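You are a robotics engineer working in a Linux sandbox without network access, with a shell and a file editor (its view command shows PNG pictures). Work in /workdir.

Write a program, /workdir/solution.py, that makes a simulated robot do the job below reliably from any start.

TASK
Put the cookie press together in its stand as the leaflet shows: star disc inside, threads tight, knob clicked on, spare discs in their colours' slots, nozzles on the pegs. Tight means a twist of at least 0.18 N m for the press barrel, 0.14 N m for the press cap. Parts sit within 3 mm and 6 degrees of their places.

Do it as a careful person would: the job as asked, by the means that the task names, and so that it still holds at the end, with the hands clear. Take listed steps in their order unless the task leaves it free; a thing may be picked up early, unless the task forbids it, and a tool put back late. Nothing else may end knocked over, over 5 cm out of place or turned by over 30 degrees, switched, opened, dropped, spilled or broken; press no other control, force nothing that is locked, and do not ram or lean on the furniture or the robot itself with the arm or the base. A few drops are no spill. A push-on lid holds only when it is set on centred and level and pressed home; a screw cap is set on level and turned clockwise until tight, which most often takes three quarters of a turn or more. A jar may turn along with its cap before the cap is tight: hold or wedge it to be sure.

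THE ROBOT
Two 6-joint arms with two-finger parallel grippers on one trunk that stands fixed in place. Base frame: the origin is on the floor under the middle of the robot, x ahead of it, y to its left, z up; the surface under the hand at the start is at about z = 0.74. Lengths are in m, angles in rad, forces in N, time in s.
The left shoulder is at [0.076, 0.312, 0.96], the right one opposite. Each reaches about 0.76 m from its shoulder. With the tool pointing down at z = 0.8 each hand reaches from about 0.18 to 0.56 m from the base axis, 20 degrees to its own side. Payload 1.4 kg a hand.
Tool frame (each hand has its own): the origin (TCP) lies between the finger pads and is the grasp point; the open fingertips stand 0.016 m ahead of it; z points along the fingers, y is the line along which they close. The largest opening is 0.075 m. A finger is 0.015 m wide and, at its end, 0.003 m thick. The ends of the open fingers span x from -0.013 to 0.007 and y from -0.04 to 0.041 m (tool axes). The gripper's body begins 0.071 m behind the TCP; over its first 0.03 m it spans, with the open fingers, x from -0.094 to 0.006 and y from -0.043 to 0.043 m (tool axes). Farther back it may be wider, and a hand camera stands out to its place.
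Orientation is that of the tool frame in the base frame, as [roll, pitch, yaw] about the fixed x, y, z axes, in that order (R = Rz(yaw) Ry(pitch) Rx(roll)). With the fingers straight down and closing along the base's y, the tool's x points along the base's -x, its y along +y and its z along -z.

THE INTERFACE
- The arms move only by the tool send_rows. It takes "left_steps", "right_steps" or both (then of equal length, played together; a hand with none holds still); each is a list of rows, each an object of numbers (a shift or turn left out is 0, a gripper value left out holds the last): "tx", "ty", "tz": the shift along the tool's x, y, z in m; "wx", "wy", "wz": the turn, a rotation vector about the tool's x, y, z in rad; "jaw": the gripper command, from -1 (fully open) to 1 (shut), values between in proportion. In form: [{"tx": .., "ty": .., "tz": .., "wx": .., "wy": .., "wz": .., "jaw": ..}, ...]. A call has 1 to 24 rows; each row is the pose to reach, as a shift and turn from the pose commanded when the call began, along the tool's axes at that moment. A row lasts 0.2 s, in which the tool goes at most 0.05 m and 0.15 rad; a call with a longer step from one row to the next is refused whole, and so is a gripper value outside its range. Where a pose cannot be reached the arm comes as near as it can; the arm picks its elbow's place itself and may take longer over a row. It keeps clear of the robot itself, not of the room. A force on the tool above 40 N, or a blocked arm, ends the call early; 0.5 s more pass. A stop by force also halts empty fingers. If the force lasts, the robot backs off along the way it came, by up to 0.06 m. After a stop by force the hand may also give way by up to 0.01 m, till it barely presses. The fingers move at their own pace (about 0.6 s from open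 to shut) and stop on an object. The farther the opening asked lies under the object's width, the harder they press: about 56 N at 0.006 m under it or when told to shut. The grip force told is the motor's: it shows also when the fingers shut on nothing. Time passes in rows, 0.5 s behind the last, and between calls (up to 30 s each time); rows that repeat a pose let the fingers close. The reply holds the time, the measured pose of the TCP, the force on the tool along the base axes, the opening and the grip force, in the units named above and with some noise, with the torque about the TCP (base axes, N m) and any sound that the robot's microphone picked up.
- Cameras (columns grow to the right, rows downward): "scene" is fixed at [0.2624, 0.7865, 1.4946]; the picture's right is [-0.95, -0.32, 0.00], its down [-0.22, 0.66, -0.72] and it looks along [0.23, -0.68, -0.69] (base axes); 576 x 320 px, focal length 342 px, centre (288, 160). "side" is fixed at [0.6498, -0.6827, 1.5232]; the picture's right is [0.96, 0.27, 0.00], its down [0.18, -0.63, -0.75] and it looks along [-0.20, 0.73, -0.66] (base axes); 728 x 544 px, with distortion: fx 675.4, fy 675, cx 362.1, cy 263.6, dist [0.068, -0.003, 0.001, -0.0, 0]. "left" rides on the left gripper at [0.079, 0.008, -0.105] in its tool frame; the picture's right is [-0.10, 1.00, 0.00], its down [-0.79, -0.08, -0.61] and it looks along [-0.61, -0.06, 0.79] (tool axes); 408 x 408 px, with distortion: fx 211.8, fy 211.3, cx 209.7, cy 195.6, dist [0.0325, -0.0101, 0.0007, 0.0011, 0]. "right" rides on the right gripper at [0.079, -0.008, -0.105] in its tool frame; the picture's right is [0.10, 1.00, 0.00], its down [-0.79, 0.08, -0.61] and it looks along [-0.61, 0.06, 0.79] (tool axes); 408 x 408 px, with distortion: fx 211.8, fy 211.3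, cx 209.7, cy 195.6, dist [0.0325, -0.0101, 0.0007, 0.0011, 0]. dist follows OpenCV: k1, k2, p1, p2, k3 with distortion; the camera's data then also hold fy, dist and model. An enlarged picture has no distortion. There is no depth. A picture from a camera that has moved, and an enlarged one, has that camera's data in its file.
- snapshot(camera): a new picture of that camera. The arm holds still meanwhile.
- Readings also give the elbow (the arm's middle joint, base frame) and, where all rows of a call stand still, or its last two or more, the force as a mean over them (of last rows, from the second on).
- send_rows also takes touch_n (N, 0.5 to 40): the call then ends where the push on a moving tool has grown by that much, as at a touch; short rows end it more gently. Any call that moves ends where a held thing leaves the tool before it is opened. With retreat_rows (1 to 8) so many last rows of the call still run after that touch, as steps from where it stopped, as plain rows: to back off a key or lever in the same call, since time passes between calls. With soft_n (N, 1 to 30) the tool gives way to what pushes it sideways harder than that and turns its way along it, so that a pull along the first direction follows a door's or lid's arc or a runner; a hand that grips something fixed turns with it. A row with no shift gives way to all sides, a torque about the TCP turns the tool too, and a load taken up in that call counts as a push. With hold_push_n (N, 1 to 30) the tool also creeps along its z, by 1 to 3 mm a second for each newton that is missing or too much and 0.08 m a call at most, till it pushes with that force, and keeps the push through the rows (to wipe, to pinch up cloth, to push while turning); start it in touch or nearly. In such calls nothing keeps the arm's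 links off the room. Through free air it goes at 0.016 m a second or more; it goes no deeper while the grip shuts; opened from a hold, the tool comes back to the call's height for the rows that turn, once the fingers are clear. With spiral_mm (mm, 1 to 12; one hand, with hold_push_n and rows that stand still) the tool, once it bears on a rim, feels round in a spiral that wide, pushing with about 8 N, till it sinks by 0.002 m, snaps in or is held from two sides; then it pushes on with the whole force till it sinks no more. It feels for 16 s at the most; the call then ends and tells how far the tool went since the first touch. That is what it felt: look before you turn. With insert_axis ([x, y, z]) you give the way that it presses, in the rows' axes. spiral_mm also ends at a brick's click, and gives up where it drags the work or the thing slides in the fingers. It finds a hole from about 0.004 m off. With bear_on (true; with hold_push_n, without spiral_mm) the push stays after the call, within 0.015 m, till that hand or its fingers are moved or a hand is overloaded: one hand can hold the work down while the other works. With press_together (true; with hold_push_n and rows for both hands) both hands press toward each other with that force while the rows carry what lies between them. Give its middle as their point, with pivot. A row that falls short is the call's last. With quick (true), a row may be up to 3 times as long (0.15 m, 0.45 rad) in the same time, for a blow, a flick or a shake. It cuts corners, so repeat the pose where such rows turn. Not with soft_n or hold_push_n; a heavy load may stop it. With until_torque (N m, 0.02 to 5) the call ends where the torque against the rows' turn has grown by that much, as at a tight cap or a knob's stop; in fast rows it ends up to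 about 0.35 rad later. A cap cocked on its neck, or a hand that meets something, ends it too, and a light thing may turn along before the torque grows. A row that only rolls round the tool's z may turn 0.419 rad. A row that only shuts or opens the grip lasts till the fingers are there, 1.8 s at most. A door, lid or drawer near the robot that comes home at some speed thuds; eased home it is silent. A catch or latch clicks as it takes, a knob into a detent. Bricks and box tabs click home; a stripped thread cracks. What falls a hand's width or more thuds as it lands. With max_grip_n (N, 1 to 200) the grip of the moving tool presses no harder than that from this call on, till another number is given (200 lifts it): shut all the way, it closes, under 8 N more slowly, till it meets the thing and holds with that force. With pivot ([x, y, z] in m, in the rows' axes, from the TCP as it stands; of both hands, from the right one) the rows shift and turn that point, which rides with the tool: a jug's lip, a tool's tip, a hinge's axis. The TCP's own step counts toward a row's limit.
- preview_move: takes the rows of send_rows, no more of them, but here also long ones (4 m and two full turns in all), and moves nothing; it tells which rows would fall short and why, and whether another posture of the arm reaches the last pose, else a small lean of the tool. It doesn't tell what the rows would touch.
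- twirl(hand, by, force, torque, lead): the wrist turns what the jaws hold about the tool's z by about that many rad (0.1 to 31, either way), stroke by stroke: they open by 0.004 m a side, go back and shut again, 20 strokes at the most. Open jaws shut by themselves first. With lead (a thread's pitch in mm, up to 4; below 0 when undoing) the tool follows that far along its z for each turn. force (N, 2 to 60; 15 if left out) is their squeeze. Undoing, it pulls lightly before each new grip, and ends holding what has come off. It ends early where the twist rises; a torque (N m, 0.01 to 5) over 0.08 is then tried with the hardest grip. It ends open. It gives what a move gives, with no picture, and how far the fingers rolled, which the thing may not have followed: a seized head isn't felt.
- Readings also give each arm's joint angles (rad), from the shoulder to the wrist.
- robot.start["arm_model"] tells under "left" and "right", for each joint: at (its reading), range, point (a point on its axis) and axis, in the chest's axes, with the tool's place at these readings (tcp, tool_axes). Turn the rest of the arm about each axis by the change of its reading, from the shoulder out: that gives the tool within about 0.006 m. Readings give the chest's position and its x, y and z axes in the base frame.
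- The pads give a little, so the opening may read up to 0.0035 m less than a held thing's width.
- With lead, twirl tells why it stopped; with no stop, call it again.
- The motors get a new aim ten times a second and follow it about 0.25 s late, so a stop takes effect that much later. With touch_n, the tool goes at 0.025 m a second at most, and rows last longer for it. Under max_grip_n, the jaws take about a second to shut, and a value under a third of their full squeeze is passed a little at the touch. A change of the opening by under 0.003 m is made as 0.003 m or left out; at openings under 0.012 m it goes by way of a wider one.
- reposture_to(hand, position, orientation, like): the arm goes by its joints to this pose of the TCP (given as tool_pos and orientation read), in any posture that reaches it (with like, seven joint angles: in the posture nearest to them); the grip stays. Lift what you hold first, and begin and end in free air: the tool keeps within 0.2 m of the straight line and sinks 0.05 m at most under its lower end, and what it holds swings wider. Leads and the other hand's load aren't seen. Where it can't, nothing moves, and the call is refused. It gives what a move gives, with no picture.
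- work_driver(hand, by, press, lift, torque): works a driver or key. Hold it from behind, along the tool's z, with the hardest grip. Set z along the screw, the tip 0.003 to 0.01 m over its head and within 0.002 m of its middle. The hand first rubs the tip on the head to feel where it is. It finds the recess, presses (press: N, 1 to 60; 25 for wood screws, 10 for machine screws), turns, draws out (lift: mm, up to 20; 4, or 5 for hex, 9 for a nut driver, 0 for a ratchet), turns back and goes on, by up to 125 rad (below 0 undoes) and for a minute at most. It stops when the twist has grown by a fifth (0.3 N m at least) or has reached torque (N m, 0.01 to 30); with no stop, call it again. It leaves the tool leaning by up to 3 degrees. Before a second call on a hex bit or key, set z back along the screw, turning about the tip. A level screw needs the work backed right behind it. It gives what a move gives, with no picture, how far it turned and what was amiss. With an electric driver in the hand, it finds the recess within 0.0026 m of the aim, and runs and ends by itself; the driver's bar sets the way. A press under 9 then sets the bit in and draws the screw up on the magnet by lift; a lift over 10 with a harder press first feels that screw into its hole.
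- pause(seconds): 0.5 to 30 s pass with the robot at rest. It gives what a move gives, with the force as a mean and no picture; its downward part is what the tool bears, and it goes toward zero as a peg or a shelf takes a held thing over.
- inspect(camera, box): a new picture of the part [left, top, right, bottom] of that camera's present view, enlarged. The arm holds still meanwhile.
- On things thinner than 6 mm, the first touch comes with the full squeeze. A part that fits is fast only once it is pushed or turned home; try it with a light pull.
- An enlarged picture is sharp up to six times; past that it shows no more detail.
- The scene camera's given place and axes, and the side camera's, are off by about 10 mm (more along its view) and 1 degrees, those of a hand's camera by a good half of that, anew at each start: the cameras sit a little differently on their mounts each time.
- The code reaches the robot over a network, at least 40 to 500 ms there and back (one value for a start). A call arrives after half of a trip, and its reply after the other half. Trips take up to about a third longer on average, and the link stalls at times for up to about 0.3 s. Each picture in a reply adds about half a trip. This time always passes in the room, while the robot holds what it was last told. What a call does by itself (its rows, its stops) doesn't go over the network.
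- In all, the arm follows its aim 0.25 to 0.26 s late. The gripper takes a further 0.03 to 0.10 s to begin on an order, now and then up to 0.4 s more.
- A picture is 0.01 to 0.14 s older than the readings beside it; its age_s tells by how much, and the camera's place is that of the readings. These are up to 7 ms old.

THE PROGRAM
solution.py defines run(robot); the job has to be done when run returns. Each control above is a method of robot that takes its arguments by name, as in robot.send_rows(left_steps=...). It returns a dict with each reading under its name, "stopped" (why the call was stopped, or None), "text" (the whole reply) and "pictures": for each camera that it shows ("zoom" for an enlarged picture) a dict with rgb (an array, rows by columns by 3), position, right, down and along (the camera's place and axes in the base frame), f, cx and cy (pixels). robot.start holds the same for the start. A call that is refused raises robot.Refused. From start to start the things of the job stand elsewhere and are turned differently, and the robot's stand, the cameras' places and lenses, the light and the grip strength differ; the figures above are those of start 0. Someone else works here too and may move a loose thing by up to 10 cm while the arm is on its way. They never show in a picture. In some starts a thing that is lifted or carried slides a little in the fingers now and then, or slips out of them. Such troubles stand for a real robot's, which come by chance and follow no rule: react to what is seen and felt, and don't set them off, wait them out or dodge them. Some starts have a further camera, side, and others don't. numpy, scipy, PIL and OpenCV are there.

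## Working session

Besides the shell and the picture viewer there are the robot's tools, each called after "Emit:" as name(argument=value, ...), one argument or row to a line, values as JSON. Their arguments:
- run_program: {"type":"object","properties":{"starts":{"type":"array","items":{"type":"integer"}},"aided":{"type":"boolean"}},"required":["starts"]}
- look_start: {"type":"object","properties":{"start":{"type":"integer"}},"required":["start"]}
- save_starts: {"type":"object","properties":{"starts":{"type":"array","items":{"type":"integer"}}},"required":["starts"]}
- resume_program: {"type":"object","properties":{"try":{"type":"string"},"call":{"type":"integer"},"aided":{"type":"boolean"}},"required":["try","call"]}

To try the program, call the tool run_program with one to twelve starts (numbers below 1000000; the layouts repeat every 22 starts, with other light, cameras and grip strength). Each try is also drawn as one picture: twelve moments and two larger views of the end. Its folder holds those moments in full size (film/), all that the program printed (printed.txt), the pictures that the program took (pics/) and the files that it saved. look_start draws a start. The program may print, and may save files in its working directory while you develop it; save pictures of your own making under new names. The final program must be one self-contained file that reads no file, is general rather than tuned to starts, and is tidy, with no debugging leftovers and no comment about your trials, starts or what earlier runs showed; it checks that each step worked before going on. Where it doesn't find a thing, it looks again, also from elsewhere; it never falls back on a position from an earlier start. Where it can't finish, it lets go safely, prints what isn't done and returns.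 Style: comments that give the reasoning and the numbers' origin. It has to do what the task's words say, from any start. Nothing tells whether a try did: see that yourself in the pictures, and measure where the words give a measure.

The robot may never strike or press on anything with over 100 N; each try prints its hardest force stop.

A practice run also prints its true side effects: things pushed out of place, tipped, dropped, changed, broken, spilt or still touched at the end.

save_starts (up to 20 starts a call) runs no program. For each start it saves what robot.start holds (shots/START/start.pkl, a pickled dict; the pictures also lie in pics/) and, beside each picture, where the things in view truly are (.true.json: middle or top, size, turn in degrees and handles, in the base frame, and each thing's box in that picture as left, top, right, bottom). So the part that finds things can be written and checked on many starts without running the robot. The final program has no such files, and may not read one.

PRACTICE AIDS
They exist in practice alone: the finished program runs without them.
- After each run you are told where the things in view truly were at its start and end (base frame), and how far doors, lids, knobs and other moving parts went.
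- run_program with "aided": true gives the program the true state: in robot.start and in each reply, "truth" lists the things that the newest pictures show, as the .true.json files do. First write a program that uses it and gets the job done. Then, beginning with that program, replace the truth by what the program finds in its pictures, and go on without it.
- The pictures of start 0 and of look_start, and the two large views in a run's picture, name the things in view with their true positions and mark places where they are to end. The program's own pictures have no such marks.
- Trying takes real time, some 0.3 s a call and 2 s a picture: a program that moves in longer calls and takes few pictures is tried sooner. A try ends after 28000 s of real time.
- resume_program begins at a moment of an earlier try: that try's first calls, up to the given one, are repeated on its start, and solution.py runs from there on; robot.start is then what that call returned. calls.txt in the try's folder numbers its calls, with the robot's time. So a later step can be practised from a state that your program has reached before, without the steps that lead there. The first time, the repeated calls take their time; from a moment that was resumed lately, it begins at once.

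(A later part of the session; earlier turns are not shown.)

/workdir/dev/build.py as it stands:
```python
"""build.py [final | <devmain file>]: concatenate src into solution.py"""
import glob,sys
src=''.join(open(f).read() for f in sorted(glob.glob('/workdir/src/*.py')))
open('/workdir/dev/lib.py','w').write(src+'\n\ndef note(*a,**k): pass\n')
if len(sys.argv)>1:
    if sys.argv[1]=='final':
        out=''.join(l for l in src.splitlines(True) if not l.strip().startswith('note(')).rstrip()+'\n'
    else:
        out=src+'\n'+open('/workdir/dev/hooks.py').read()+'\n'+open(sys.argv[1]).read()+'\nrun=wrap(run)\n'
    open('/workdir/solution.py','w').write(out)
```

Emit:
run_program(
  starts=[148,152,156,157,160,172],
  aided=true,
)

```text
start 148: the program ran to its end; ended at 1956 s after 1627 calls; force stops 0; side effects: none; picture: runs/049_start148/film.png
truly, at the start (base frame, m): cookie press stand middle [0.531, 0.03, 0.756], turned -2.0 degrees; six-sided press ring middle [0.458, 0.223, 0.76], turned -105.0 degrees; star disc middle [0.417, -0.306, 0.761], turned 96.0 degrees; heart disc middle [0.467, -0.314, 0.773], turned 76.0 degrees; flower disc middle [0.544, -0.333, 0.773], turned 76.0 degrees; bar disc middle [0.506, -0.324, 0.773], turned 76.0 degrees; press plunger middle [0.575, -0.197, 0.806], turned 122.0 degrees; icing nozzle middle [0.433, 0.385, 0.771], turned 60.0 degrees; icing nozzle middle [0.616, 0.21, 0.771], turned -147.0 degrees; icing nozzle middle [0.637, 0.273, 0.771], turned 97.0 degrees; press barrel middle [0.615, 0.388, 0.774], turned -155.0 degrees; press cap middle [0.549, 0.266, 0.758], turned 4.0 degrees; press knob middle [0.502, -0.248, 0.763], turned -52.0 degrees; slotted drying board middle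 [0.499, -0.266, 0.752], turned -104.0 degrees; plain drying board middle [0.543, 0.299, 0.745], turned -85.0 degrees; striped tea towel middle [0.57, -0.48, 0.763], its own corners [[0.57, -0.512, 0.741], [0.68, -0.42, 0.749], [0.567, -0.425, 0.779], [0.414, -0.569, 0.741]], 21% lying open
truly, at the end (base frame, m): cookie press stand middle [0.531, 0.03, 0.756], turned -2.0 degrees; six-sided press ring middle [0.531, 0.03, 0.768], turned -125.0 degrees; star disc middle [0.531, 0.029, 0.762], turned 152.0 degrees; heart disc middle [0.621, 0.061, 0.782], turned -2.0 degrees; flower disc middle [0.618, 0.027, 0.782], turned 178.0 degrees; bar disc middle [0.619, -0.005, 0.782], turned -1.0 degrees; press plunger middle [0.531, 0.03, 0.819], turned 144.0 degrees; icing nozzle middle [0.469, 0.008, 0.779], turned 2.0 degrees; icing nozzle middle [0.425, 0.009, 0.779], turned 156.0 degrees; icing nozzle middle [0.446, 0.059, 0.779], turned 72.0 degrees; press barrel middle [0.531, 0.03, 0.805], turned 99.0 degrees; press cap middle [0.531, 0.03, 0.844], turned -2.0 degrees; press knob middle [0.531, 0.031, 0.877], turned -39.0 degrees; slotted drying board middle [0.498, -0.265, 0.752], turned -104.0 degrees; striped tea towel middle [0.57, -0.48, 0.763], its own corners [[0.57, -0.512, 0.741], [0.68, -0.42, 0.749], [0.567, -0.425, 0.779], [0.414, -0.569, 0.741]], 21% lying open; plain drying board middle [0.543, 0.299, 0.745], turned -85.0 degrees
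Setback: the red disc does not sit right
Setback: the green disc does not sit right
As last measured: red disc 1.5 mm 1 deg, blue disc 1.2 mm 1 deg, green disc 1.5 mm 1 deg, first nozzle 1.4 mm 1 deg, second nozzle 0.8 mm 0 deg, third nozzle 0.8 mm 0 deg, ring 0.6 mm 0 deg, star disc 0.3 mm 1 deg, barrel 0.1 mm 0 deg, barrel's twist 0.53 N m, plunger 0.5 mm 0 deg, cap 0.1 mm 1 deg, cap's twist 0.27 N m, knob 1.3 mm 0 deg
The cookie press is put together.

start 152: the program ran to its end; ended at 1442 s after 1472 calls; force stops 0; side effects: none; picture: runs/049_start152/film.png
truly, at the start (base frame, m): cookie press stand middle [0.492, 0.057, 0.756], turned -10.0 degrees; six-sided press ring middle [0.481, 0.297, 0.76], turned -96.0 degrees; star disc middle [0.495, -0.214, 0.761], turned 112.0 degrees; heart disc middle [0.545, -0.208, 0.773], turned 92.0 degrees; flower disc middle [0.625, -0.205, 0.773], turned 92.0 degrees; bar disc middle [0.585, -0.207, 0.773], turned 92.0 degrees; press plunger middle [0.588, -0.093, 0.806], turned -7.0 degrees; icing nozzle middle [0.438, 0.373, 0.771], turned 80.0 degrees; icing nozzle middle [0.464, 0.415, 0.771], turned 91.0 degrees; icing nozzle middle [0.532, 0.431, 0.771], turned -4.0 degrees; press barrel middle [0.627, 0.479, 0.774], turned -94.0 degrees; press cap middle [0.589, 0.397, 0.758], turned 90.0 degrees; press knob middle [0.467, -0.093, 0.763], turned 116.0 degrees; slotted drying board middle [0.562, -0.153, 0.752], turned -88.0 degrees; striped tea towel middle [0.57, -0.38, 0.763], its own corners [[0.57, -0.412, 0.741], [0.68, -0.32, 0.749], [0.567, -0.325, 0.779], [0.414, -0.469, 0.741]], 21% lying open; plain drying board middle [0.53, 0.394, 0.745], turned -89.0 degrees
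truly, at the end (base frame, m): cookie press stand middle [0.492, 0.057, 0.756], turned -10.0 degrees; six-sided press ring middle [0.492, 0.057, 0.768], turned -73.0 degrees; star disc middle [0.492, 0.057, 0.762], turned 133.0 degrees; heart disc middle [0.586, 0.074, 0.782], turned 171.0 degrees; flower disc middle [0.58, 0.042, 0.782], turned -9.0 degrees; bar disc middle [0.574, 0.01, 0.782], turned 170.0 degrees; press plunger middle [0.493, 0.057, 0.819], turned 2.0 degrees; icing nozzle middle [0.384, 0.051, 0.779], turned 24.0 degrees; icing nozzle middle [0.428, 0.044, 0.779], turned 36.0 degrees; icing nozzle middle [0.412, 0.098, 0.779], turned -51.0 degrees; press barrel middle [0.492, 0.057, 0.805], turned 131.0 degrees; press cap middle [0.492, 0.057, 0.844], turned 11.0 degrees; press knob middle [0.493, 0.057, 0.877], turned 130.0 degrees; plain drying board middle [0.53, 0.394, 0.745], turned -89.0 degrees; striped tea towel middle [0.57, -0.38, 0.763], its own corners [[0.57, -0.412, 0.741], [0.68, -0.32, 0.749], [0.567, -0.325, 0.779], [0.414, -0.469, 0.741]], 21% lying open
Setback: the red disc does not sit right
As last measured: red disc 1.8 mm 0 deg, blue disc 0.8 mm 1 deg, green disc 0.6 mm 0 deg, first nozzle 1.4 mm 0 deg, second nozzle 1.2 mm 0 deg, third nozzle 1.2 mm 1 deg, ring 0.9 mm 0 deg, star disc 0.3 mm 0 deg, barrel 0.1 mm 0 deg, barrel's twist 0.58 N m, plunger 0.5 mm 1 deg, cap 0.3 mm 0 deg, cap's twist 0.51 N m, knob 0.8 mm 0 deg
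The cookie press is put together.

start 156: the program ran to its end; ended at 1465 s after 1498 calls; force stops 0; side effects: none; picture: runs/049_start156/film.png
truly, at the start (base frame, m): cookie press stand middle [0.438, 0.05, 0.756], turned 15.0 degrees; six-sided press ring middle [0.473, 0.301, 0.76], turned 95.0 degrees; star disc middle [0.451, -0.26, 0.761], turned 102.0 degrees; heart disc middle [0.501, -0.264, 0.773], turned 82.0 degrees; flower disc middle [0.58, -0.275, 0.773], turned 82.0 degrees; bar disc middle [0.541, -0.269, 0.773], turned 82.0 degrees; press plunger middle [0.624, -0.146, 0.806], turned 73.0 degrees; icing nozzle middle [0.48, 0.369, 0.771], turned -22.0 degrees; icing nozzle middle [0.58, 0.34, 0.771], turned 65.0 degrees; icing nozzle middle [0.525, 0.404, 0.771], turned 83.0 degrees; press barrel middle [0.622, 0.409, 0.774], turned 163.0 degrees; press cap middle [0.583, 0.272, 0.758], turned -86.0 degrees; press knob middle [0.614, -0.302, 0.763], turned 90.0 degrees; striped tea towel middle [0.57, -0.43, 0.763], its own corners [[0.57, -0.462, 0.741], [0.68, -0.37, 0.749], [0.567, -0.375, 0.779], [0.414, -0.519, 0.741]], 21% lying open; plain drying board middle [0.537, 0.352, 0.745], turned -97.0 degrees; slotted drying board middle [0.528, -0.212, 0.752], turned -98.0 degrees
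truly, at the end (base frame, m): cookie press stand middle [0.438, 0.05, 0.756], turned 15.0 degrees; six-sided press ring middle [0.438, 0.05, 0.768], turned 71.0 degrees; star disc middle [0.437, 0.049, 0.762], turned 160.0 degrees; heart disc middle [0.514, 0.104, 0.782], turned 15.0 degrees; flower disc middle [0.523, 0.072, 0.782], turned -165.0 degrees; bar disc middle [0.531, 0.041, 0.781], turned 15.0 degrees; press plunger middle [0.437, 0.05, 0.819], turned 103.0 degrees; icing nozzle middle [0.348, 0.054, 0.779], turned -122.0 degrees; icing nozzle middle [0.385, 0.012, 0.779], turned 16.0 degrees; icing nozzle middle [0.341, 0.001, 0.779], turned 14.0 degrees; press barrel middle [0.438, 0.05, 0.805], turned 121.0 degrees; press cap middle [0.438, 0.05, 0.844], turned -116.0 degrees; press knob middle [0.437, 0.05, 0.877], turned 140.0 degrees; plain drying board middle [0.537, 0.352, 0.745], turned -97.0 degrees; striped tea towel middle [0.57, -0.43, 0.763], its own corners [[0.57, -0.462, 0.741], [0.68, -0.37, 0.749], [0.567, -0.375, 0.779], [0.414, -0.519, 0.741]], 21% lying open; slotted drying board middle [0.526, -0.212, 0.752], turned -98.0 degrees
Setback: the green disc does not sit right
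As last measured: red disc 1.1 mm 0 deg, blue disc 0.1 mm 1 deg, green disc 0.8 mm 1 deg, first nozzle 1.3 mm 1 deg, second nozzle 1.4 mm 0 deg, third nozzle 1.1 mm 0 deg, ring 0.7 mm 1 deg, star disc 1.5 mm 2 deg, barrel 0.1 mm 0 deg, barrel's twist 0.75 N m, plunger 0.4 mm 0 deg, cap 0.2 mm 0 deg, cap's twist 0.48 N m, knob 0.8 mm 1 deg
The cookie press is put together.

start 157: the program ran to its end; ended at 1466 s after 1396 calls; force stops 0; side effects: none; picture: runs/049_start157/film.png
truly, at the start (base frame, m): cookie press stand middle [0.501, 0.12, 0.756], turned -27.0 degrees; six-sided press ring middle [0.478, 0.355, 0.76], turned -140.0 degrees; star disc middle [0.474, -0.235, 0.761], turned 114.0 degrees; heart disc middle [0.524, -0.229, 0.773], turned 94.0 degrees; flower disc middle [0.603, -0.223, 0.773], turned 94.0 degrees; bar disc middle [0.563, -0.226, 0.773], turned 94.0 degrees; press plunger middle [0.335, -0.086, 0.753], turned 106.0 degrees; icing nozzle middle [0.675, 0.384, 0.75], turned 128.0 degrees; icing nozzle middle [0.545, 0.451, 0.771], turned 3.0 degrees; icing nozzle middle [0.436, 0.441, 0.771], turned -34.0 degrees; press barrel middle [0.608, 0.451, 0.774], turned -130.0 degrees; press cap middle [0.575, 0.293, 0.756], turned -164.0 degrees; press knob middle [0.517, -0.11, 0.763], turned -125.0 degrees; slotted drying board middle [0.54, -0.172, 0.752], turned -86.0 degrees; plain drying board middle [0.509, 0.408, 0.745], turned -100.0 degrees; striped tea towel middle [0.57, -0.38, 0.763], its own corners [[0.57, -0.412, 0.741], [0.68, -0.32, 0.749], [0.567, -0.325, 0.779], [0.414, -0.469, 0.741]], 21% lying open
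truly, at the end (base frame, m): cookie press stand middle [0.501, 0.12, 0.756], turned -27.0 degrees; six-sided press ring middle [0.501, 0.12, 0.768], turned -150.0 degrees; star disc middle [0.5, 0.121, 0.762], turned 175.0 degrees; heart disc middle [0.594, 0.109, 0.782], turned 153.0 degrees; flower disc middle [0.577, 0.08, 0.781], turned 153.0 degrees; bar disc middle [0.562, 0.051, 0.782], turned 154.0 degrees; press plunger middle [0.501, 0.12, 0.819], turned 92.0 degrees; icing nozzle middle [0.438, 0.183, 0.779], turned -18.0 degrees; icing nozzle middle [0.395, 0.147, 0.779], turned -79.0 degrees; icing nozzle middle [0.435, 0.125, 0.779], turned -86.0 degrees; press barrel middle [0.501, 0.12, 0.805], turned -143.0 degrees; press cap middle [0.501, 0.12, 0.844], turned -144.0 degrees; press knob middle [0.502, 0.12, 0.877], turned -108.0 degrees; plain drying board middle [0.508, 0.408, 0.745], turned -100.0 degrees; striped tea towel middle [0.57, -0.38, 0.763], its own corners [[0.57, -0.412, 0.741], [0.68, -0.32, 0.749], [0.567, -0.325, 0.779], [0.414, -0.469, 0.741]], 21% lying open
As last measured: red disc 1.5 mm 1 deg, blue disc 1.7 mm 1 deg, green disc 2.1 mm 1 deg, first nozzle 0.8 mm 1 deg, second nozzle 1.1 mm 1 deg, third nozzle 1.5 mm 0 deg, ring 0.8 mm 1 deg, star disc 0.8 mm 0 deg, barrel 0.6 mm 0 deg, barrel's twist 0.40 N m, plunger 1.4 mm 1 deg, cap 0.6 mm 1 deg, cap's twist 0.71 N m, knob 1.5 mm 1 deg
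The cookie press is put together.

start 160: the program ran to its end; ended at 2434 s after 1714 calls; force stops 0; side effects: none; picture: runs/049_start160/film.png
truly, at the start (base frame, m): cookie press stand middle [0.57, 0.171, 0.756], turned 104.0 degrees; six-sided press ring middle [0.448, 0.429, 0.76], turned 81.0 degrees; star disc middle [0.437, -0.19, 0.761], turned 117.0 degrees; heart disc middle [0.486, -0.181, 0.773], turned 97.0 degrees; flower disc middle [0.565, -0.171, 0.773], turned 97.0 degrees; bar disc middle [0.526, -0.176, 0.773], turned 97.0 degrees; press plunger middle [0.706, -0.165, 0.753], turned -88.0 degrees; icing nozzle middle [0.429, 0.496, 0.771], turned -162.0 degrees; icing nozzle middle [0.521, 0.551, 0.771], turned 43.0 degrees; icing nozzle middle [0.512, 0.504, 0.771], turned 89.0 degrees; press barrel middle [0.631, 0.517, 0.774], turned -156.0 degrees; press cap middle [0.552, 0.428, 0.758], turned -35.0 degrees; press knob middle [0.45, -0.098, 0.763], turned 52.0 degrees; plain drying board middle [0.529, 0.453, 0.745], turned -91.0 degrees; striped tea towel middle [0.57, -0.33, 0.763], its own corners [[0.57, -0.362, 0.741], [0.68, -0.27, 0.749], [0.567, -0.275, 0.779], [0.414, -0.419, 0.741]], 21% lying open; slotted drying board middle [0.499, -0.124, 0.752], turned -83.0 degrees
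truly, at the end (base frame, m): cookie press stand middle [0.57, 0.171, 0.756], turned 104.0 degrees; six-sided press ring middle [0.57, 0.171, 0.768], turned 41.0 degrees; star disc middle [0.57, 0.171, 0.762], turned 133.0 degrees; heart disc middle [0.515, 0.249, 0.782], turned 104.0 degrees; flower disc middle [0.547, 0.257, 0.782], turned -76.0 degrees; bar disc middle [0.579, 0.264, 0.782], turned 104.0 degrees; press plunger middle [0.57, 0.171, 0.819], turned -57.0 degrees; icing nozzle middle [0.607, 0.119, 0.779], turned -173.0 degrees; icing nozzle middle [0.62, 0.074, 0.779], turned 18.0 degrees; icing nozzle middle [0.565, 0.081, 0.779], turned 44.0 degrees; press barrel middle [0.57, 0.171, 0.805], turned 150.0 degrees; press cap middle [0.57, 0.171, 0.844], turned -76.0 degrees; press knob middle [0.571, 0.171, 0.877], turned 82.0 degrees; plain drying board middle [0.529, 0.453, 0.745], turned -91.0 degrees; striped tea towel middle [0.57, -0.33, 0.763], its own corners [[0.57, -0.362, 0.741], [0.68, -0.27, 0.749], [0.567, -0.275, 0.779], [0.414, -0.419, 0.741]], 21% lying open
Setback: the right arm was stopped: stopped in row 4 (right hand): the held thing left the tool; the commanded pose is now the measured one
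Setback: the plunger had to be dragged
Setback: the plunger had to be dragged
Setback: the plunger had to be dragged
Setback: the plunger had to be dragged
Setback: the plunger had to be dragged
As last measured: red disc 1.2 mm 0 deg, blue disc 1.0 mm 1 deg, green disc 1.4 mm 2 deg, first nozzle 1.3 mm 0 deg, second nozzle 1.0 mm 0 deg, third nozzle 0.4 mm 0 deg, ring 0.8 mm 1 deg, star disc 0.4 mm 1 deg, barrel 0.1 mm 0 deg, barrel's twist 0.57 N m, plunger 1.0 mm 0 deg, cap 0.2 mm 0 deg, cap's twist 0.57 N m, knob 1.2 mm 1 deg
The cookie press is put together.

start 172: the program ran to its end; ended at 1492 s after 1423 calls; force stops 0; side effects: none; picture: runs/049_start172/film.png
truly, at the start (base frame, m): cookie press stand middle [0.534, 0.159, 0.756], turned 104.0 degrees; six-sided press ring middle [0.435, 0.375, 0.76], turned 66.0 degrees; star disc middle [0.439, -0.18, 0.761], turned 105.0 degrees; heart disc middle [0.489, -0.181, 0.773], turned 85.0 degrees; flower disc middle [0.569, -0.187, 0.773], turned 85.0 degrees; bar disc middle [0.529, -0.184, 0.773], turned 85.0 degrees; press plunger middle [0.599, -0.104, 0.806], turned -110.0 degrees; icing nozzle middle [0.366, 0.523, 0.75], turned 100.0 degrees; icing nozzle middle [0.506, 0.352, 0.771], turned -127.0 degrees; icing nozzle middle [0.574, 0.343, 0.771], turned 74.0 degrees; press barrel middle [0.515, 0.451, 0.774], turned -121.0 degrees; press cap middle [0.62, 0.409, 0.758], turned -103.0 degrees; press knob middle [0.525, -0.081, 0.763], turned 41.0 degrees; plain drying board middle [0.525, 0.449, 0.745], turned -93.0 degrees; striped tea towel middle [0.57, -0.33, 0.763], its own corners [[0.57, -0.362, 0.741], [0.68, -0.27, 0.749], [0.567, -0.275, 0.779],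 [0.414, -0.419, 0.741]], 21% lying open
truly, at the end (base frame, m): cookie press stand middle [0.534, 0.159, 0.756], turned 104.0 degrees; six-sided press ring middle [0.534, 0.159, 0.768], turned 40.0 degrees; star disc middle [0.535, 0.158, 0.762], turned 109.0 degrees; heart disc middle [0.481, 0.237, 0.782], turned 103.0 degrees; flower disc middle [0.513, 0.244, 0.782], turned 103.0 degrees; bar disc middle [0.546, 0.254, 0.782], turned 103.0 degrees; press plunger middle [0.535, 0.159, 0.819], turned -75.0 degrees; icing nozzle middle [0.529, 0.07, 0.779], turned 173.0 degrees; icing nozzle middle [0.581, 0.063, 0.779], turned -128.0 degrees; icing nozzle middle [0.571, 0.107, 0.779], turned 54.0 degrees; press barrel middle [0.534, 0.159, 0.805], turned -177.0 degrees; press cap middle [0.534, 0.159, 0.844], turned -99.0 degrees; press knob middle [0.536, 0.159, 0.877], turned 69.0 degrees; plain drying board middle [0.525, 0.449, 0.745], turned -93.0 degrees; striped tea towel middle [0.57, -0.33, 0.763], its own corners [[0.57, -0.362, 0.741], [0.68, -0.27, 0.749], [0.567, -0.275, 0.779], [0.414, -0.419, 0.741]], 21% lying open
As last measured: red disc 0.4 mm 1 deg, blue disc 1.3 mm 1 deg, green disc 0.7 mm 1 deg, first nozzle 1.1 mm 0 deg, second nozzle 1.6 mm 0 deg, third nozzle 1.1 mm 1 deg, ring 0.4 mm 1 deg, star disc 0.3 mm 0 deg, barrel 0.4 mm 0 deg, barrel's twist 0.61 N m, plunger 1.3 mm 1 deg, cap 0.3 mm 0 deg, cap's twist 0.52 N m, knob 1.4 mm 0 deg
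The cookie press is put together.
```

```bash
cd /workdir; python3 dev/fin.py 49; for s in 148 152 156; do grep -B12 "SETBACK" runs/049_start$s/log.txt | grep -v "creep\|spot stand" | cut -c1-150; echo; done
```

```text
049_start148 bar di 1.6/0 cookie 260.4/0 flower 0.9/0 heart  1.4/0
049_start152 bar di 1.3/0 cookie 315.1/0 flower 1.4/0 heart  1.6/0
049_start156 bar di 0.6/0 cookie 341.3/0 flower 0.8/0 heart  0.8/0 nozzle 2.2/0
049_start157 bar di 2.5/0 cookie 274.9/0 flower 2.4/0 heart  0.6/0
049_start160 bar di 1.8/0 cookie 225.1/0 flower 1.8/0 heart  1.8/0
049_start172 bar di 2.1/0 cookie 253.7/0 flower 0.5/0 heart  0.7/0 knob 2.0/1
[181 295s] spot red disc 2 0.8258 79 [0.2 1.2 0.4 0. 0. 0.5]
[181 295s] rolled [0.2 1.2 0.4]
[186 298s] spot red disc 2 0.8457 83 [-0. -3.4 -0.7 6.7 -0.1 -0.3]
[186 298s] INSERTED red disc [ 0.1 -2.1 -0.4 6.8 -0.2 0.2] heart [0.62, 0.058, 0.781] y-7 t97 | stand [0.531, 0.03, 0.756] y-2 t0
[186 298s] SETBACK red disc the red disc does not sit right [<FrameSummary file solution.py, line 2499 in run>, <FrameSummary file solution.py, line 2
--
[464 613s] spot green disc 2 0.8141 60 [-1.2 1.5 0.1 -0.6 0. -0. ]
[464 613s] rolled [-1.2 1.5 0.1]
[469 618s] spot green disc 2 0.8221 62 [-0.6 -0.7 -0.4 0.6 -0. -0.2]
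[474 621s] spot green disc 2 0.8558 63 [-0.2 1. -0.2 -0.3 0. 0.2]
[474 621s] rolled [-0.2 1. -0.2]
[479 624s] spot green disc 2 0.8548 83 [-0.5 -3.2 -0.2 6.6 -0.2 -0.5]
[479 624s] INSERTED green disc [-0.7 -2.2 -0.6 6.2 -0.2 -0.3] bar disc [0.617, -0.007, 0.781] y-7 t97 | stand [0.531, 0.03, 0.756] y-2 t0
[479 624s] SETBACK green disc the green disc does not sit right [<FrameSummary file solution.py, line 2499 in run>, <FrameSummary file solution.py, li

[186 244s] spot red disc 2 0.9053 74 [ 0.7 0.7 3.5 0.2 -0. -0.2]
[193 249s] spot red disc 2 0.891 77 [-0.9 0.5 -0. -0.1 0. 0.1]
[193 249s] rolled [-0.9 0.5 -0. ]
[198 252s] spot red disc 2 0.8808 97 [-1.7 -2.3 -0.2 6.4 -1.1 0. ]
[198 252s] INSERTED red disc [-2.6 -1.7 -0.3 6.3 -1.1 0.1] heart [0.582, 0.073, 0.781] y128 t83 | stand [0.493, 0.057, 0.756] y-10 t0
[198 252s] SETBACK red disc the red disc does not sit right [<FrameSummary file solution.py, line 2499 in run>, <FrameSummary file solution.py, line 2

[366 382s] spot green disc 2 0.9358 67 [-2.2 -0.9 -1.3 0.1 0. 0. ]
[366 382s] rolled [-2.2 -0.9 -1.3]
[371 386s] spot green disc 2 0.9051 74 [ 0.7 0.6 3.6 0. 0. -0.4]
[379 391s] spot green disc 2 0.8738 89 [ 5.9 2.3 0.9 -0.1 -0. 0. ]
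[379 391s] INSERTED green disc [ 3.7 1.4 -0.4 -0.1 -0. 0. ] bar disc [0.535, 0.042, 0.781] y15 t90 | stand [0.438, 0.05, 0.756] y15 t0
[379 391s] SETBACK green disc the green disc does not sit right [<FrameSummary file solution.py, line 2499 in run>, <FrameSummary file solution.py, li
```

```bash
cd /workdir; cp -r src src_049; python3 dev/build.py final; wc -l solution.py; awk 'length>120{print FILENAME": "FNR}' solution.py; grep -n "note(\|truth\|checkpoint\|traceback\|pickle\|open(\|tr(\|fresh(\|show(" solution.py; python3 - <<'EOF'
import ast,re
s=open('/workdir/solution.py').read();t=ast.parse(s)
names=[n.name for n in ast.walk(t) if isinstance(n,(ast.FunctionDef,ast.ClassDef))]
for n in ast.walk(t):
    if isinstance(n,ast.Name) and isinstance(n.ctx,ast.Store): names.append(n.id)
    if isinstance(n,ast.Attribute) and isinstance(n.ctx,ast.Store): names.append(n.attr)
    if isinstance(n,ast.alias): names.append(n.asname or n.name)
print([n for n in set(names) if len(re.findall(r'\b'+re.escape(n)+r'\b',s))<2])
EOF
python3 -m pyflakes solution.py 2>&1 | head; grep -n -i "trial\|start [0-9]\|earlier\|layout\|practice\|tried" solution.py; sed -n 1,60p solution.py
```

```text
2491 solution.py
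845:        reply = getattr(self.robot, control)(**arguments)
[]
python3.13: No module named pyflakes
1606:        earlier = unit(np.array([view.eye for view in self.views]) - thing.middle)
1607:        arm = self.bench.face(thing, lambda sights: -2 * (sights @ earlier.T).max(1))
1855:        Outsiders are far-fetched poses, to be tried only if nothing else fits.
2456:        """The steps that are left and can be tried; a part that is in a hand goes first."""
"""Put the cookie press together in its stand, in the order of the leaflet.

The fits have about a millimetre of play, while the arms' readings are off by
degrees and their joints stick. So the work is guided by the two hand cameras:

- Calibration fits each arm's errors to sightings of the stand.
- Survey finds the things by matching their edges in panoramas.
- Planner picks the grips that bring a part from how it lies to its seat.
- Hands and Eyes line the part up in the view of both cameras, lower, press or
  screw it home, and measure how it sits.
- Job goes through the leaflet. After a setback, and at the end, it surveys
  the table afresh and does whatever is left.
"""
import itertools
from collections import Counter
from contextlib import suppress
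from dataclasses import dataclass
from functools import cached_property

import cv2
import numpy as np
from scipy.optimize import least_squares
from scipy.sparse.csgraph import dijkstra
from scipy.spatial import ConvexHull
from scipy.spatial.transform import Rotation

MM = 1e-3
DEG = np.pi / 180
TABLE = 0.74  # height of the table top, from the robot's description
UP = np.array([0.0, 0.0, 1.0])


class Setback(Exception):
    """A step did not work out; it may be worth another go."""


# --------------------------------------------------------------------------
# Poses. All are 4x4 matrices, and all helpers also take stacks of them.
# --------------------------------------------------------------------------

def unit(v):
    return v / np.maximum(np.linalg.norm(v, axis=-1, keepdims=True), 1e-12)


def dot(a, b):
    return np.einsum("...i,...i", a, b)


def shift(x=0.0, y=0.0, z=0.0):
    pose = np.tile(np.eye(4), np.broadcast(x, y, z).shape + (1, 1))
    pose[..., 0, 3], pose[..., 1, 3], pose[..., 2, 3] = x, y, z
    return pose


def plane_turn(i, j, angle):
    pose = np.tile(np.eye(4), np.shape(angle) + (1, 1))
    pose[..., i, i] = pose[..., j, j] = np.cos(angle)
    pose[..., j, i] = np.sin(angle)
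    pose[..., i, j] = -np.sin(angle)
    return pose
```

```bash
cd /workdir; cat src/50_survey.py; cat src/40_bench.py
```

```text
# --------------------------------------------------------------------------
# Finding things: shapes are slid over the table in panoramas from both hands.
# --------------------------------------------------------------------------

REACH = ((0.18, 0.78), (-0.68, 0.68))  # the part of the table that is searched
# Where the lookouts see little: at the robot's foot, behind the tall things and at the sides.
NOOKS = [(0.24, 0), (0.6, 0.25), (0.6, -0.25), (0.28, 0.45), (0.28, -0.45)]
COARSE, FINE = 9 * MM, 4 * MM  # pitch of the search for the furniture and for the parts
# Log of red over green, of blue over green, and of the brightness over the table's.
HUES = {"red": (0.9, -0.29, -1.3), "green": (-0.45, -0.75, -0.7), "blue": (-0.26, 0.14, -0.8),
        "yellow": (0.18, -0.9, 0.1), "wood": (0.17, -0.33, -0.2), "grey": (0.01, -0.1, 0), "black": (0, -0.06, -0.9)}
SURE, LIKELY = 0.66, 0.48  # credit of a find; a shape on the wrong thing gets about 0.3


def grid(xs, ys):
    return np.array([(x, y, 0.0) for x in xs for y in ys])


def hues_at(view, points):
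    red, green, blue = view.sample(view.project(points)[None])[0].T
    offsets = np.c_[red - green, blue - green, green - np.median(view.tones[::9, ::9, 1])][:, None] - [*HUES.values()]
    return np.array([*HUES])[np.linalg.norm(offsets * (1, 1, 0.35), axis=2).argmin(1)]  # shade counts little


def scan(views, name, shape, tilts, sides, others=()):
    """The likeliest places of a shape, the best first. Parts may also lie on the boards and the stand."""
    kind = KINDS.get(name)
    pitch = FINE if kind else COARSE
    # From one heading to the next, the shape's ends move by about two pitches.
    rests = [rz(turn - np.pi / sides) @ (resting(shape, tilt) if kind else np.eye(4)) for tilt in tilts
             for turn in np.arange(0, 2 * np.pi / (1 if tilt % 180 else sides), 2.4 * pitch / shape.radius)]
    slides = grid(*[pitch * np.arange(-7, 8)] * 2)
    slabs = [Thing(o.name, Shape(o.shape.solids[:1]), o.pose) for o in others if kind and o.name in ("stand", *BOARDS)]
    found = []
    for cell in grid(*(np.arange(low + 7 * pitch, high + 7 * pitch, 15 * pitch) for low, high in REACH)):
        places = cell + slides + TABLE * UP
        for slab in slabs:
            places[slab.distance(places + 3 * MM * UP, 0.01) < 0, 2] = slab.top
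        free = np.all([other.distance(places + 5 * MM * UP, 0.01) > 0 for other in others], axis=0)
        shown = [free & view.shows(places + 0.015 * UP, others) for view in views]
        if kind and not any(np.isin(hues_at(view, places + 0.015 * UP)[seen], kind.colours).sum() > 3
                            for view, seen in zip(views, shown)):
            continue
        for rest in rests:
            hits, looks = np.zeros(len(places)), 0.5  # a place that one view alone shows counts less
            for view, seen in zip(views, shown):
                trace = Trace(view, Thing(name, shape, shift(*places[seen].mean(0)) @ rest)) if seen.any() else None
                if trace and trace.count > 10:
                    some = slice(None, None, trace.count // 45 + 1)
                    pixels = view.project(trace.points[some] + (places[seen] - places[seen].mean(0))[:, None])
                    hits[seen] += view.nearness(pixels, trace.sectors[some], 1.2 * pitch * trace.scale).mean(1)
                    looks = looks + seen
            best = np.argmax(hits / looks)
            found.append(((hits / looks)[best], Thing(name, shape, shift(*places[best]) @ rest)))
    return [thing for _, thing in sorted(found, key=lambda entry: -entry[0])]


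def distinct(things, count):
    """The first few things that are not just the same guess again."""
    kept = []
    for thing in things:
        if all(np.abs(thing.corners - other.corners).max() > 15 * MM for other in kept):
            kept.append(thing)
        if len(kept) == count:
            break
    return kept


def arrow_sense(view, barrel, others):
    """How much better the barrel's print fits with its arrow along z than against it, -1 to 1."""
    barrel = match([view], barrel, spread(1.5, 1.5, 1, 1), others).thing
    angle, z = np.meshgrid(np.arange(-120, 121, 2), np.arange(10, 75.1, 0.5))
    normals = rz(angle.ravel() * DEG + np.arctan2(*carry(inverse(barrel.pose), view.eye)[1::-1]))[:, :3, 0]
    points = carry(barrel.pose, (24 * normals + z.reshape(-1, 1) * UP) * MM)
    shown = (dot(rotate(barrel.pose, normals), unit(view.eye - points)) > 0.25) & view.shows(points, others)
    unrolled = view.sample(view.project(points).reshape(*z.shape, 2))[..., 1]
    ink = cv2.morphologyEx(unrolled, cv2.MORPH_BLACKHAT, np.ones((25, 1))).clip(0, 0.4) * shown.reshape(z.shape)
    # The print: nine lines of a scale, long and short in turn, under a triangle.
    line = (z - 22.7) / 4.2
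    scale = (np.abs(line - line.round().clip(0, 8)) < 0.13) & (np.abs(angle) < 29 - 14 * (line.round() % 2))
    triangle = (z > 61) & (np.abs(angle) < 1.8 * (70.5 - z))
    stamp = cv2.GaussianBlur(np.float32(0.7 * scale + triangle), (0, 0), 1)[4:-4, 44:-44]
    along, against = (cv2.matchTemplate(ink, way, cv2.TM_CCOEFF_NORMED).max() for way in (stamp, stamp[::-1].copy()))
    note("arrow", along, against)
    return along - against if max(along, against) > 0.55 else 0.0


class Survey:
    LEVEL = spread(7, 0.3, 0.1, 3)  # freedom of a thing that can only slide on the table

    def __init__(self, bench):
        self.bench, self.views, self.nooks = bench, [], itertools.cycle(NOOKS)

    def credit(self, thing, others):
        """How well the panoramas bear a thing out; each may be off by a millimetre."""
        if any(other.shape is thing.shape and np.linalg.norm(other.middle - thing.middle) < 0.012 for other in others):
            return 0.0
        matches = [match([view], thing, spread(1, 1, 1, 1), others) for view in self.views]
        credit = sum(found.score * found.count for found in matches) / (sum(found.count for found in matches) + 5)
        credit *= min(sum(Trace(view, thing, others).share for view in self.views) / 1.1, 1)  # a glimpse proves little
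        if thing.name not in KINDS:
            return credit
        colours, skin = KINDS[thing.name].colours, carry(thing.pose, thing.shape.skin)
        hues = np.concatenate([hues_at(view, 0.85 * skin + 0.15 * thing.middle)[view.shows(skin, [thing, *others])]
                               for view in self.views])
        # A wrong colour rules a part out, and a colour that no other part has speaks for it.
        return min(2 * np.isin(hues, colours).sum() / (len(hues) + 1), 1) * (credit + 0.15 * (len(colours) == 1))

    def best_of(self, guesses, freedom, best=(0.0, None), lead=0.0):
        """The credit of the guess that fits best and that guess fitted, if it leads the best so far."""
        for guess in guesses:
            others = self.bench.around(guess.name)
            thing = match(self.views, guess, freedom, others).thing
            sunk = guess.bottom - thing.bottom  # into what it should lie on
            credit = self.credit(thing, others) - 0.03 * max(sunk / MM - 4, 0)
            if credit > best[0] + lead:
                best, lead = (credit, thing), 0.0
        return best

    def find(self, name, shape, hints, rests, sides, freedom):
        """Try where a thing was or should be, then search for it. Returns the best guess and its credit."""
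        last = [self.bench.things.pop(name).pose] if name in self.bench.things else []
        best = expected = self.best_of([Thing(name, shape, pose) for pose in (*last, *hints)], freedom)
        for tilts in rests:
            if best[0] < SURE:
                guesses = distinct(scan(self.views, name, shape, tilts, sides, self.bench.around()), 8)
                best = self.best_of(guesses, freedom, best)
        if name in KINDS and best[1]:
            # Some parts look much alike either way up.
            ways = [best[1], upended(best[1])][:1 + (name in ("ring", "cap", "knob"))]
            best = self.best_of(ways[1:], freedom, best)
            if expected[0] < SURE:
                best = self.best_of([guess for way in ways for guess in tipped(way)], freedom, best, 0.02)
        if best[0] > LIKELY:
            self.bench.things[name] = best[1]
        note("found", name, best[0], best[1] and (best[1].middle * 1000), best[1] and best[1].axis * 10)
        return best

    def register(self, view):
        """Mend a panorama's pose by the stand, if that shows in it."""
        stand = self.bench.things["stand"]
        freedom = about(view.eye - stand.middle) * spread(0.7, 0.7, 0.2, 0.2)
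        found = match([view], stand, freedom, self.bench.around("stand"))
        if found.score > LIKELY:
            view.pose = stand.pose @ inverse(found.thing.pose) @ view.pose
        return view

    def look_round(self):
        """Take new panoramas, and find in them what the hands have to keep clear of."""
        bench, self.views = self.bench, []
        bench.park_both()
        bench.explored = False
        self.views = [bench.panorama(arm, q) for arm in bench.arms for q in (INNER_LOOKOUT, OUTER_LOOKOUT)]
        if self.find("stand", STAND, [], [(0,)], 1, self.LEVEL)[0] < LIKELY:
            raise Setback("the stand is not to be seen")
        self.views = [self.register(view) for view in self.views]
        self.find("leaflet", LEAFLET, [], [(0,)], 4, self.LEVEL)  # it faces the robot, to be read
        for name in BOARDS:
            self.find(name, PLAIN_BOARD, [], [(0,)], 4, self.LEVEL)
        # The slotted board is the one, and lies the way, in which its holders show.
        holders = [Thing(name, HOLDERS, bench.things[name].pose @ rz(turn * DEG))
                   for name in BOARDS if name in bench.things for turn in (0, 90, 180, 270)]
        for thing in sorted(holders, key=lambda thing: self.credit(thing, []))[-1:]:
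            bench.things[thing.name] = Thing(thing.name, SLOTTED_BOARD, thing.pose)

    def look_closer(self, thing):
        """Add a panorama of a thing, from near by and from a new side."""
        earlier = unit(np.array([view.eye for view in self.views]) - thing.middle)
        arm = self.bench.face(thing, lambda sights: -2 * (sights @ earlier.T).max(1))
        self.views.append(self.register(self.bench.panorama(arm)))
        self.bench.park(arm)

    def find_part(self, name, seat):
        kind = KINDS[name]
        hints = [seat, *(board.pose @ rack for board in self.bench.around() for rack in RACKS
                         if board.shape is SLOTTED_BOARD and kind.shape is DISC)]
        for enough in (0.58, 0.52, LIKELY, 0):
            credit, guess = self.find(name, kind.shape, hints, kind.rests, kind.sides, spread(3, 2, 5, 6))
            if credit >= enough:
                break
            self.look_closer(guess if credit > 0.4 else Thing(name, kind.shape, shift(*next(self.nooks), TABLE + 0.02)))
            hints += [guess.pose] if guess else []

    def find_towel(self):
        """The towel has no fixed shape; it is what lies between the blue stripes."""
        self.bench.things.pop("towel", None)
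        points = grid(*(np.arange(low - 0.05, high + 0.05, 6 * MM) for low, high in REACH)) + (TABLE + 0.02) * UP
        stripes = []
        for view in self.views:
            blue = points[view.frames(points) & (hues_at(view, points) == "blue")]
            stripes.append(blue[view.shows(view.drop(view.project(blue), TABLE + 1 * MM), self.bench.around())])
        stripes = np.vstack(stripes)[:, :2]
        apart = np.linalg.norm(stripes[:, None] - stripes, axis=2)
        stripes = stripes[((apart < 0.012).sum(1) > 5) & ((apart < 0.15).sum(1) > len(stripes) / 4)]  # no strays
        if len(stripes) > 50:
            self.bench.things["towel"] = Thing("towel", Shape([prism(stripes / MM, 0, 50)]), shift(z=TABLE))


# --------------------------------------------------------------------------
# The bench: what stands where, and how the arms get about in it.
# --------------------------------------------------------------------------

# The robot's plinth and mast, and bounds beyond which the room may have walls.
SURROUNDINGS = Thing("surroundings", Shape([
    prism(rectangle(350, 900, -25), 0, 170), turned([(60, 170), (60, 900)]), prism(rectangle(500, 2000, 1150), 0, 900),
    *(prism(rectangle(2000, 500, 0, y), 0, 900) for y in (-1050, 1050))]), shift(z=TABLE))
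# Until the parts are found, the hands keep above the tallest (the plunger on its board).
UNEXPLORED = Thing("unexplored", Shape([prism(rectangle(700, 1600, 650), 0, 140),
                                        prism(rectangle(300, 1600, 830), 0, 400)]), shift(z=TABLE))
TRANSIT_MARGIN = 18 * MM  # a moving hand trails its aim by about a centimetre


def joint_distance(a, b):
    """About how far the hand travels, in metres."""
    return np.linalg.norm((a - b) * (0.5, 0.5, 0.4, 0.25, 0.17, 0.1), axis=-1)


def cheapest_path(costs, true_cost, patience):
    """Cheapest way from node 0 to node 1, or none; the guessed costs are checked only as needed."""
    checked = set()
    for _ in range(patience):
        totals, before = dijkstra(costs, indices=0, return_predecessors=True)
        if np.isinf(totals[1]):
            break
        path = [1]
        while path[0] != 0:
            path.insert(0, before[path[0]])
        for edge in sorted(set(zip(path, path[1:])) - checked, key=min):
            guess, costs[edge] = costs[edge], true_cost(*edge)
            checked.add(edge)
            if costs[edge] > guess + 0.02:
                break
        else:
            return path
    return []


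class Bench:
    def __init__(self, robot):
        readings = dict(robot.start)
        self.arms = [Arm(robot, side, readings) for side in ("left", "right")]
        self.things, self.explored = {}, False
        self.random = np.random.default_rng(0)

    def other(self, arm):
        return self.arms[arm is self.arms[0]]

    def around(self, *names):
        """All things but the named ones."""
        return [thing for name, thing in self.things.items() if name not in names]

    def beside(self, name):
        """All that may hide the named thing, held parts too."""
        return [*self.around(name), *(load for load in self.loads() if load.name != name)]

    def holder(self):
        return next((arm for arm in self.arms if arm.held), None)

    def loads(self):
        return [arm.load for arm in self.arms if arm.held]

    def obstacles(self, arm):
        other = self.other(arm)
        return [*self.around(), SURROUNDINGS, *other.body(), *([other.load] if other.held else []),
                *([] if self.explored else [UNEXPLORED])]

    def route(self, arm, goal, width):
        """Corners of a free joint path, or None. The detours raise the hand or draw it back."""
        ends = np.array([arm.q, goal])
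        obstacles = self.obstacles(arm)
        room = arm.clearance(ends, width, obstacles, arm.held)

        def true_cost(i, j):
            line = np.linspace(nodes[i], nodes[j], int(lengths[i, j] / 0.012) + 3)
            # Near its ends, a path need not have more room than they have.
            wanted = (room - 1 * MM + 0.15 * joint_distance(line[:, None], ends)).min(1).clip(None, TRANSIT_MARGIN)
            lack = np.zeros(len(line))
            for k in (1, 2, 0):
                lack[k::3] = (wanted[k::3] - arm.clearance(line[k::3], width, obstacles, arm.held)).clip(0)
                if (lack > 1 * MM + wanted.clip(0) / 2).any():
                    return np.inf
            return lengths[i, j] + 4 * MM * (lack.max() / MM) ** 2

        escapes = np.vstack([*(ends - lift * np.eye(6)[1] for lift in (0.1, 0.22, 0.4)),
                             arm.model.solve(arm.model.tool(ends) @ shift(z=-0.08))])
        for extra in (0, 12, 30, 100):
            scattered = self.random.choice(escapes, extra) + self.random.normal(0, 0.25, (extra, 6))
            nodes = np.vstack([escapes, scattered, OUTER_LOOKOUT])
            nodes = nodes[arm.model.slack(nodes) > 0]
            nodes = np.vstack([ends, nodes[arm.clearance(nodes, width, obstacles, arm.held) > 5 * MM]])
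            lengths = joint_distance(nodes[:, None], nodes) + 0.02
            path = cheapest_path(lengths.copy(), true_cost, 40 + 3 * extra)
            if path:
                return nodes[path]
        return None

    def go(self, arm, goal, width=None):
        """Move an arm through free air, opening or narrowing its fingers on the way."""
        if not arm.model.reaches(goal):
            raise Setback(f"the {arm.side} arm does not reach")
        if joint_distance(arm.q, goal) > 3 * MM or width is not None:
            self.go_to_any(arm, [goal], width)

    def approach(self, arm, tool, width=None):
        """Go to where fine work begins. The rounding of each long move has put the aim off by about 1 mm."""
        self.go(arm, arm.model.solve(tool), width)
        arm.relax()

    def go_to_any(self, arm, goals, width):
        for goal in goals:
            corners = self.route(arm, goal, max(arm.width, width or 0))
            if corners is not None:
                return arm.follow(corners, 0.02 if arm.held else 0.045, width)
        raise Setback(f"no free way for the {arm.side} arm")

    def park(self, arm):
        if joint_distance(arm.q, OUTER_LOOKOUT) > 0.03:
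            self.go(arm, OUTER_LOOKOUT)

    def park_both(self):
        with suppress(Setback):  # the right arm may have to make way first
            self.park(self.arms[0])
        self.park(self.arms[1])
        self.park(self.arms[0])

    def panorama(self, arm, posture=None):
        if posture is not None:
            self.park(self.other(arm))
            self.go(arm, posture, None if arm.held else 0.0)  # shut fingers hide less
        arm.model.trim(np.eye(4))
        return arm.panorama([*self.other(arm).body(), *self.loads()])

    def viewpoints(self, arm, point, near, far, count=3000):
        """Postures in which a point lies in the half of the picture that the fingers leave free."""
        uniform = self.random.uniform
        cameras = (shift(*point) @ rz(uniform(-np.pi, np.pi, count)) @ ry(uniform(5, 65, count) * DEG)
                   @ shift(z=uniform(near, far, count)) @ rx(np.pi) @ rz(uniform(-np.pi, np.pi, count))
                   @ rx(-uniform(18, 26, count) * DEG) @ ry(uniform(-12, 12, count) * DEG))
        postures = arm.model.solve(cameras @ inverse(arm.model.mount))
        postures = postures[arm.model.slack(postures) > 0.08]
        return postures[arm.clearance(postures, OPEN, self.obstacles(arm), arm.held) > TRANSIT_MARGIN]

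    def vantages(self, arm, thing, below, far, taste, keep_off=()):
        """The best viewpoints of a thing and their merits; `taste` rates the directions toward the camera.

        They aim somewhat below the thing, so that what it stands on shows too.
        """
        point = thing.middle - below * UP
        choice = self.viewpoints(arm, point, 0.22, far, 8000)
        choice = choice[arm.clearance(choice, OPEN, keep_off) > TRANSIT_MARGIN]
        sights = arm.model.camera(choice)[:, :3, 3] - point
        merits = taste(unit(sights)) - np.linalg.norm(sights, axis=1) - 0.3 * joint_distance(choice, arm.q)
        blockers = [*self.other(arm).body(), *self.around(thing.name)]
        shortlist = np.argsort(-merits)[:120:3]
        for i in shortlist:
            hidden = np.any([other.hides(point + sights[i], thing.corners) for other in blockers], axis=0)
            merits[i] -= 2 * hidden.mean()
        best = shortlist[np.argsort(-merits[shortlist])[:4]]
        return choice[best], merits[best]

    def face(self, thing, taste):
        """Bring the empty hand that can do so best to look at a thing. Returns its arm."""
        options = {arm: self.vantages(arm, thing, 0.025, 0.45, taste) for arm in self.arms if not arm.held}
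        arm = max(options, key=lambda arm: options[arm][1].max(initial=-np.inf))
        self.go_to_any(arm, options[arm][0], 0.0)
        return arm
```

```bash
cd /workdir; sed -i 's/earlier = unit(/covered = unit(/; s/sights @ earlier.T/sights @ covered.T/' src/50_survey.py; python3 dev/build.py final; cp solution.py final_050.py; python3 -c "import solution"; grep -n "covered" solution.py
```

```text
1606:        covered = unit(np.array([view.eye for view in self.views]) - thing.middle)
1607:        arm = self.bench.face(thing, lambda sights: -2 * (sights @ covered.T).max(1))
```

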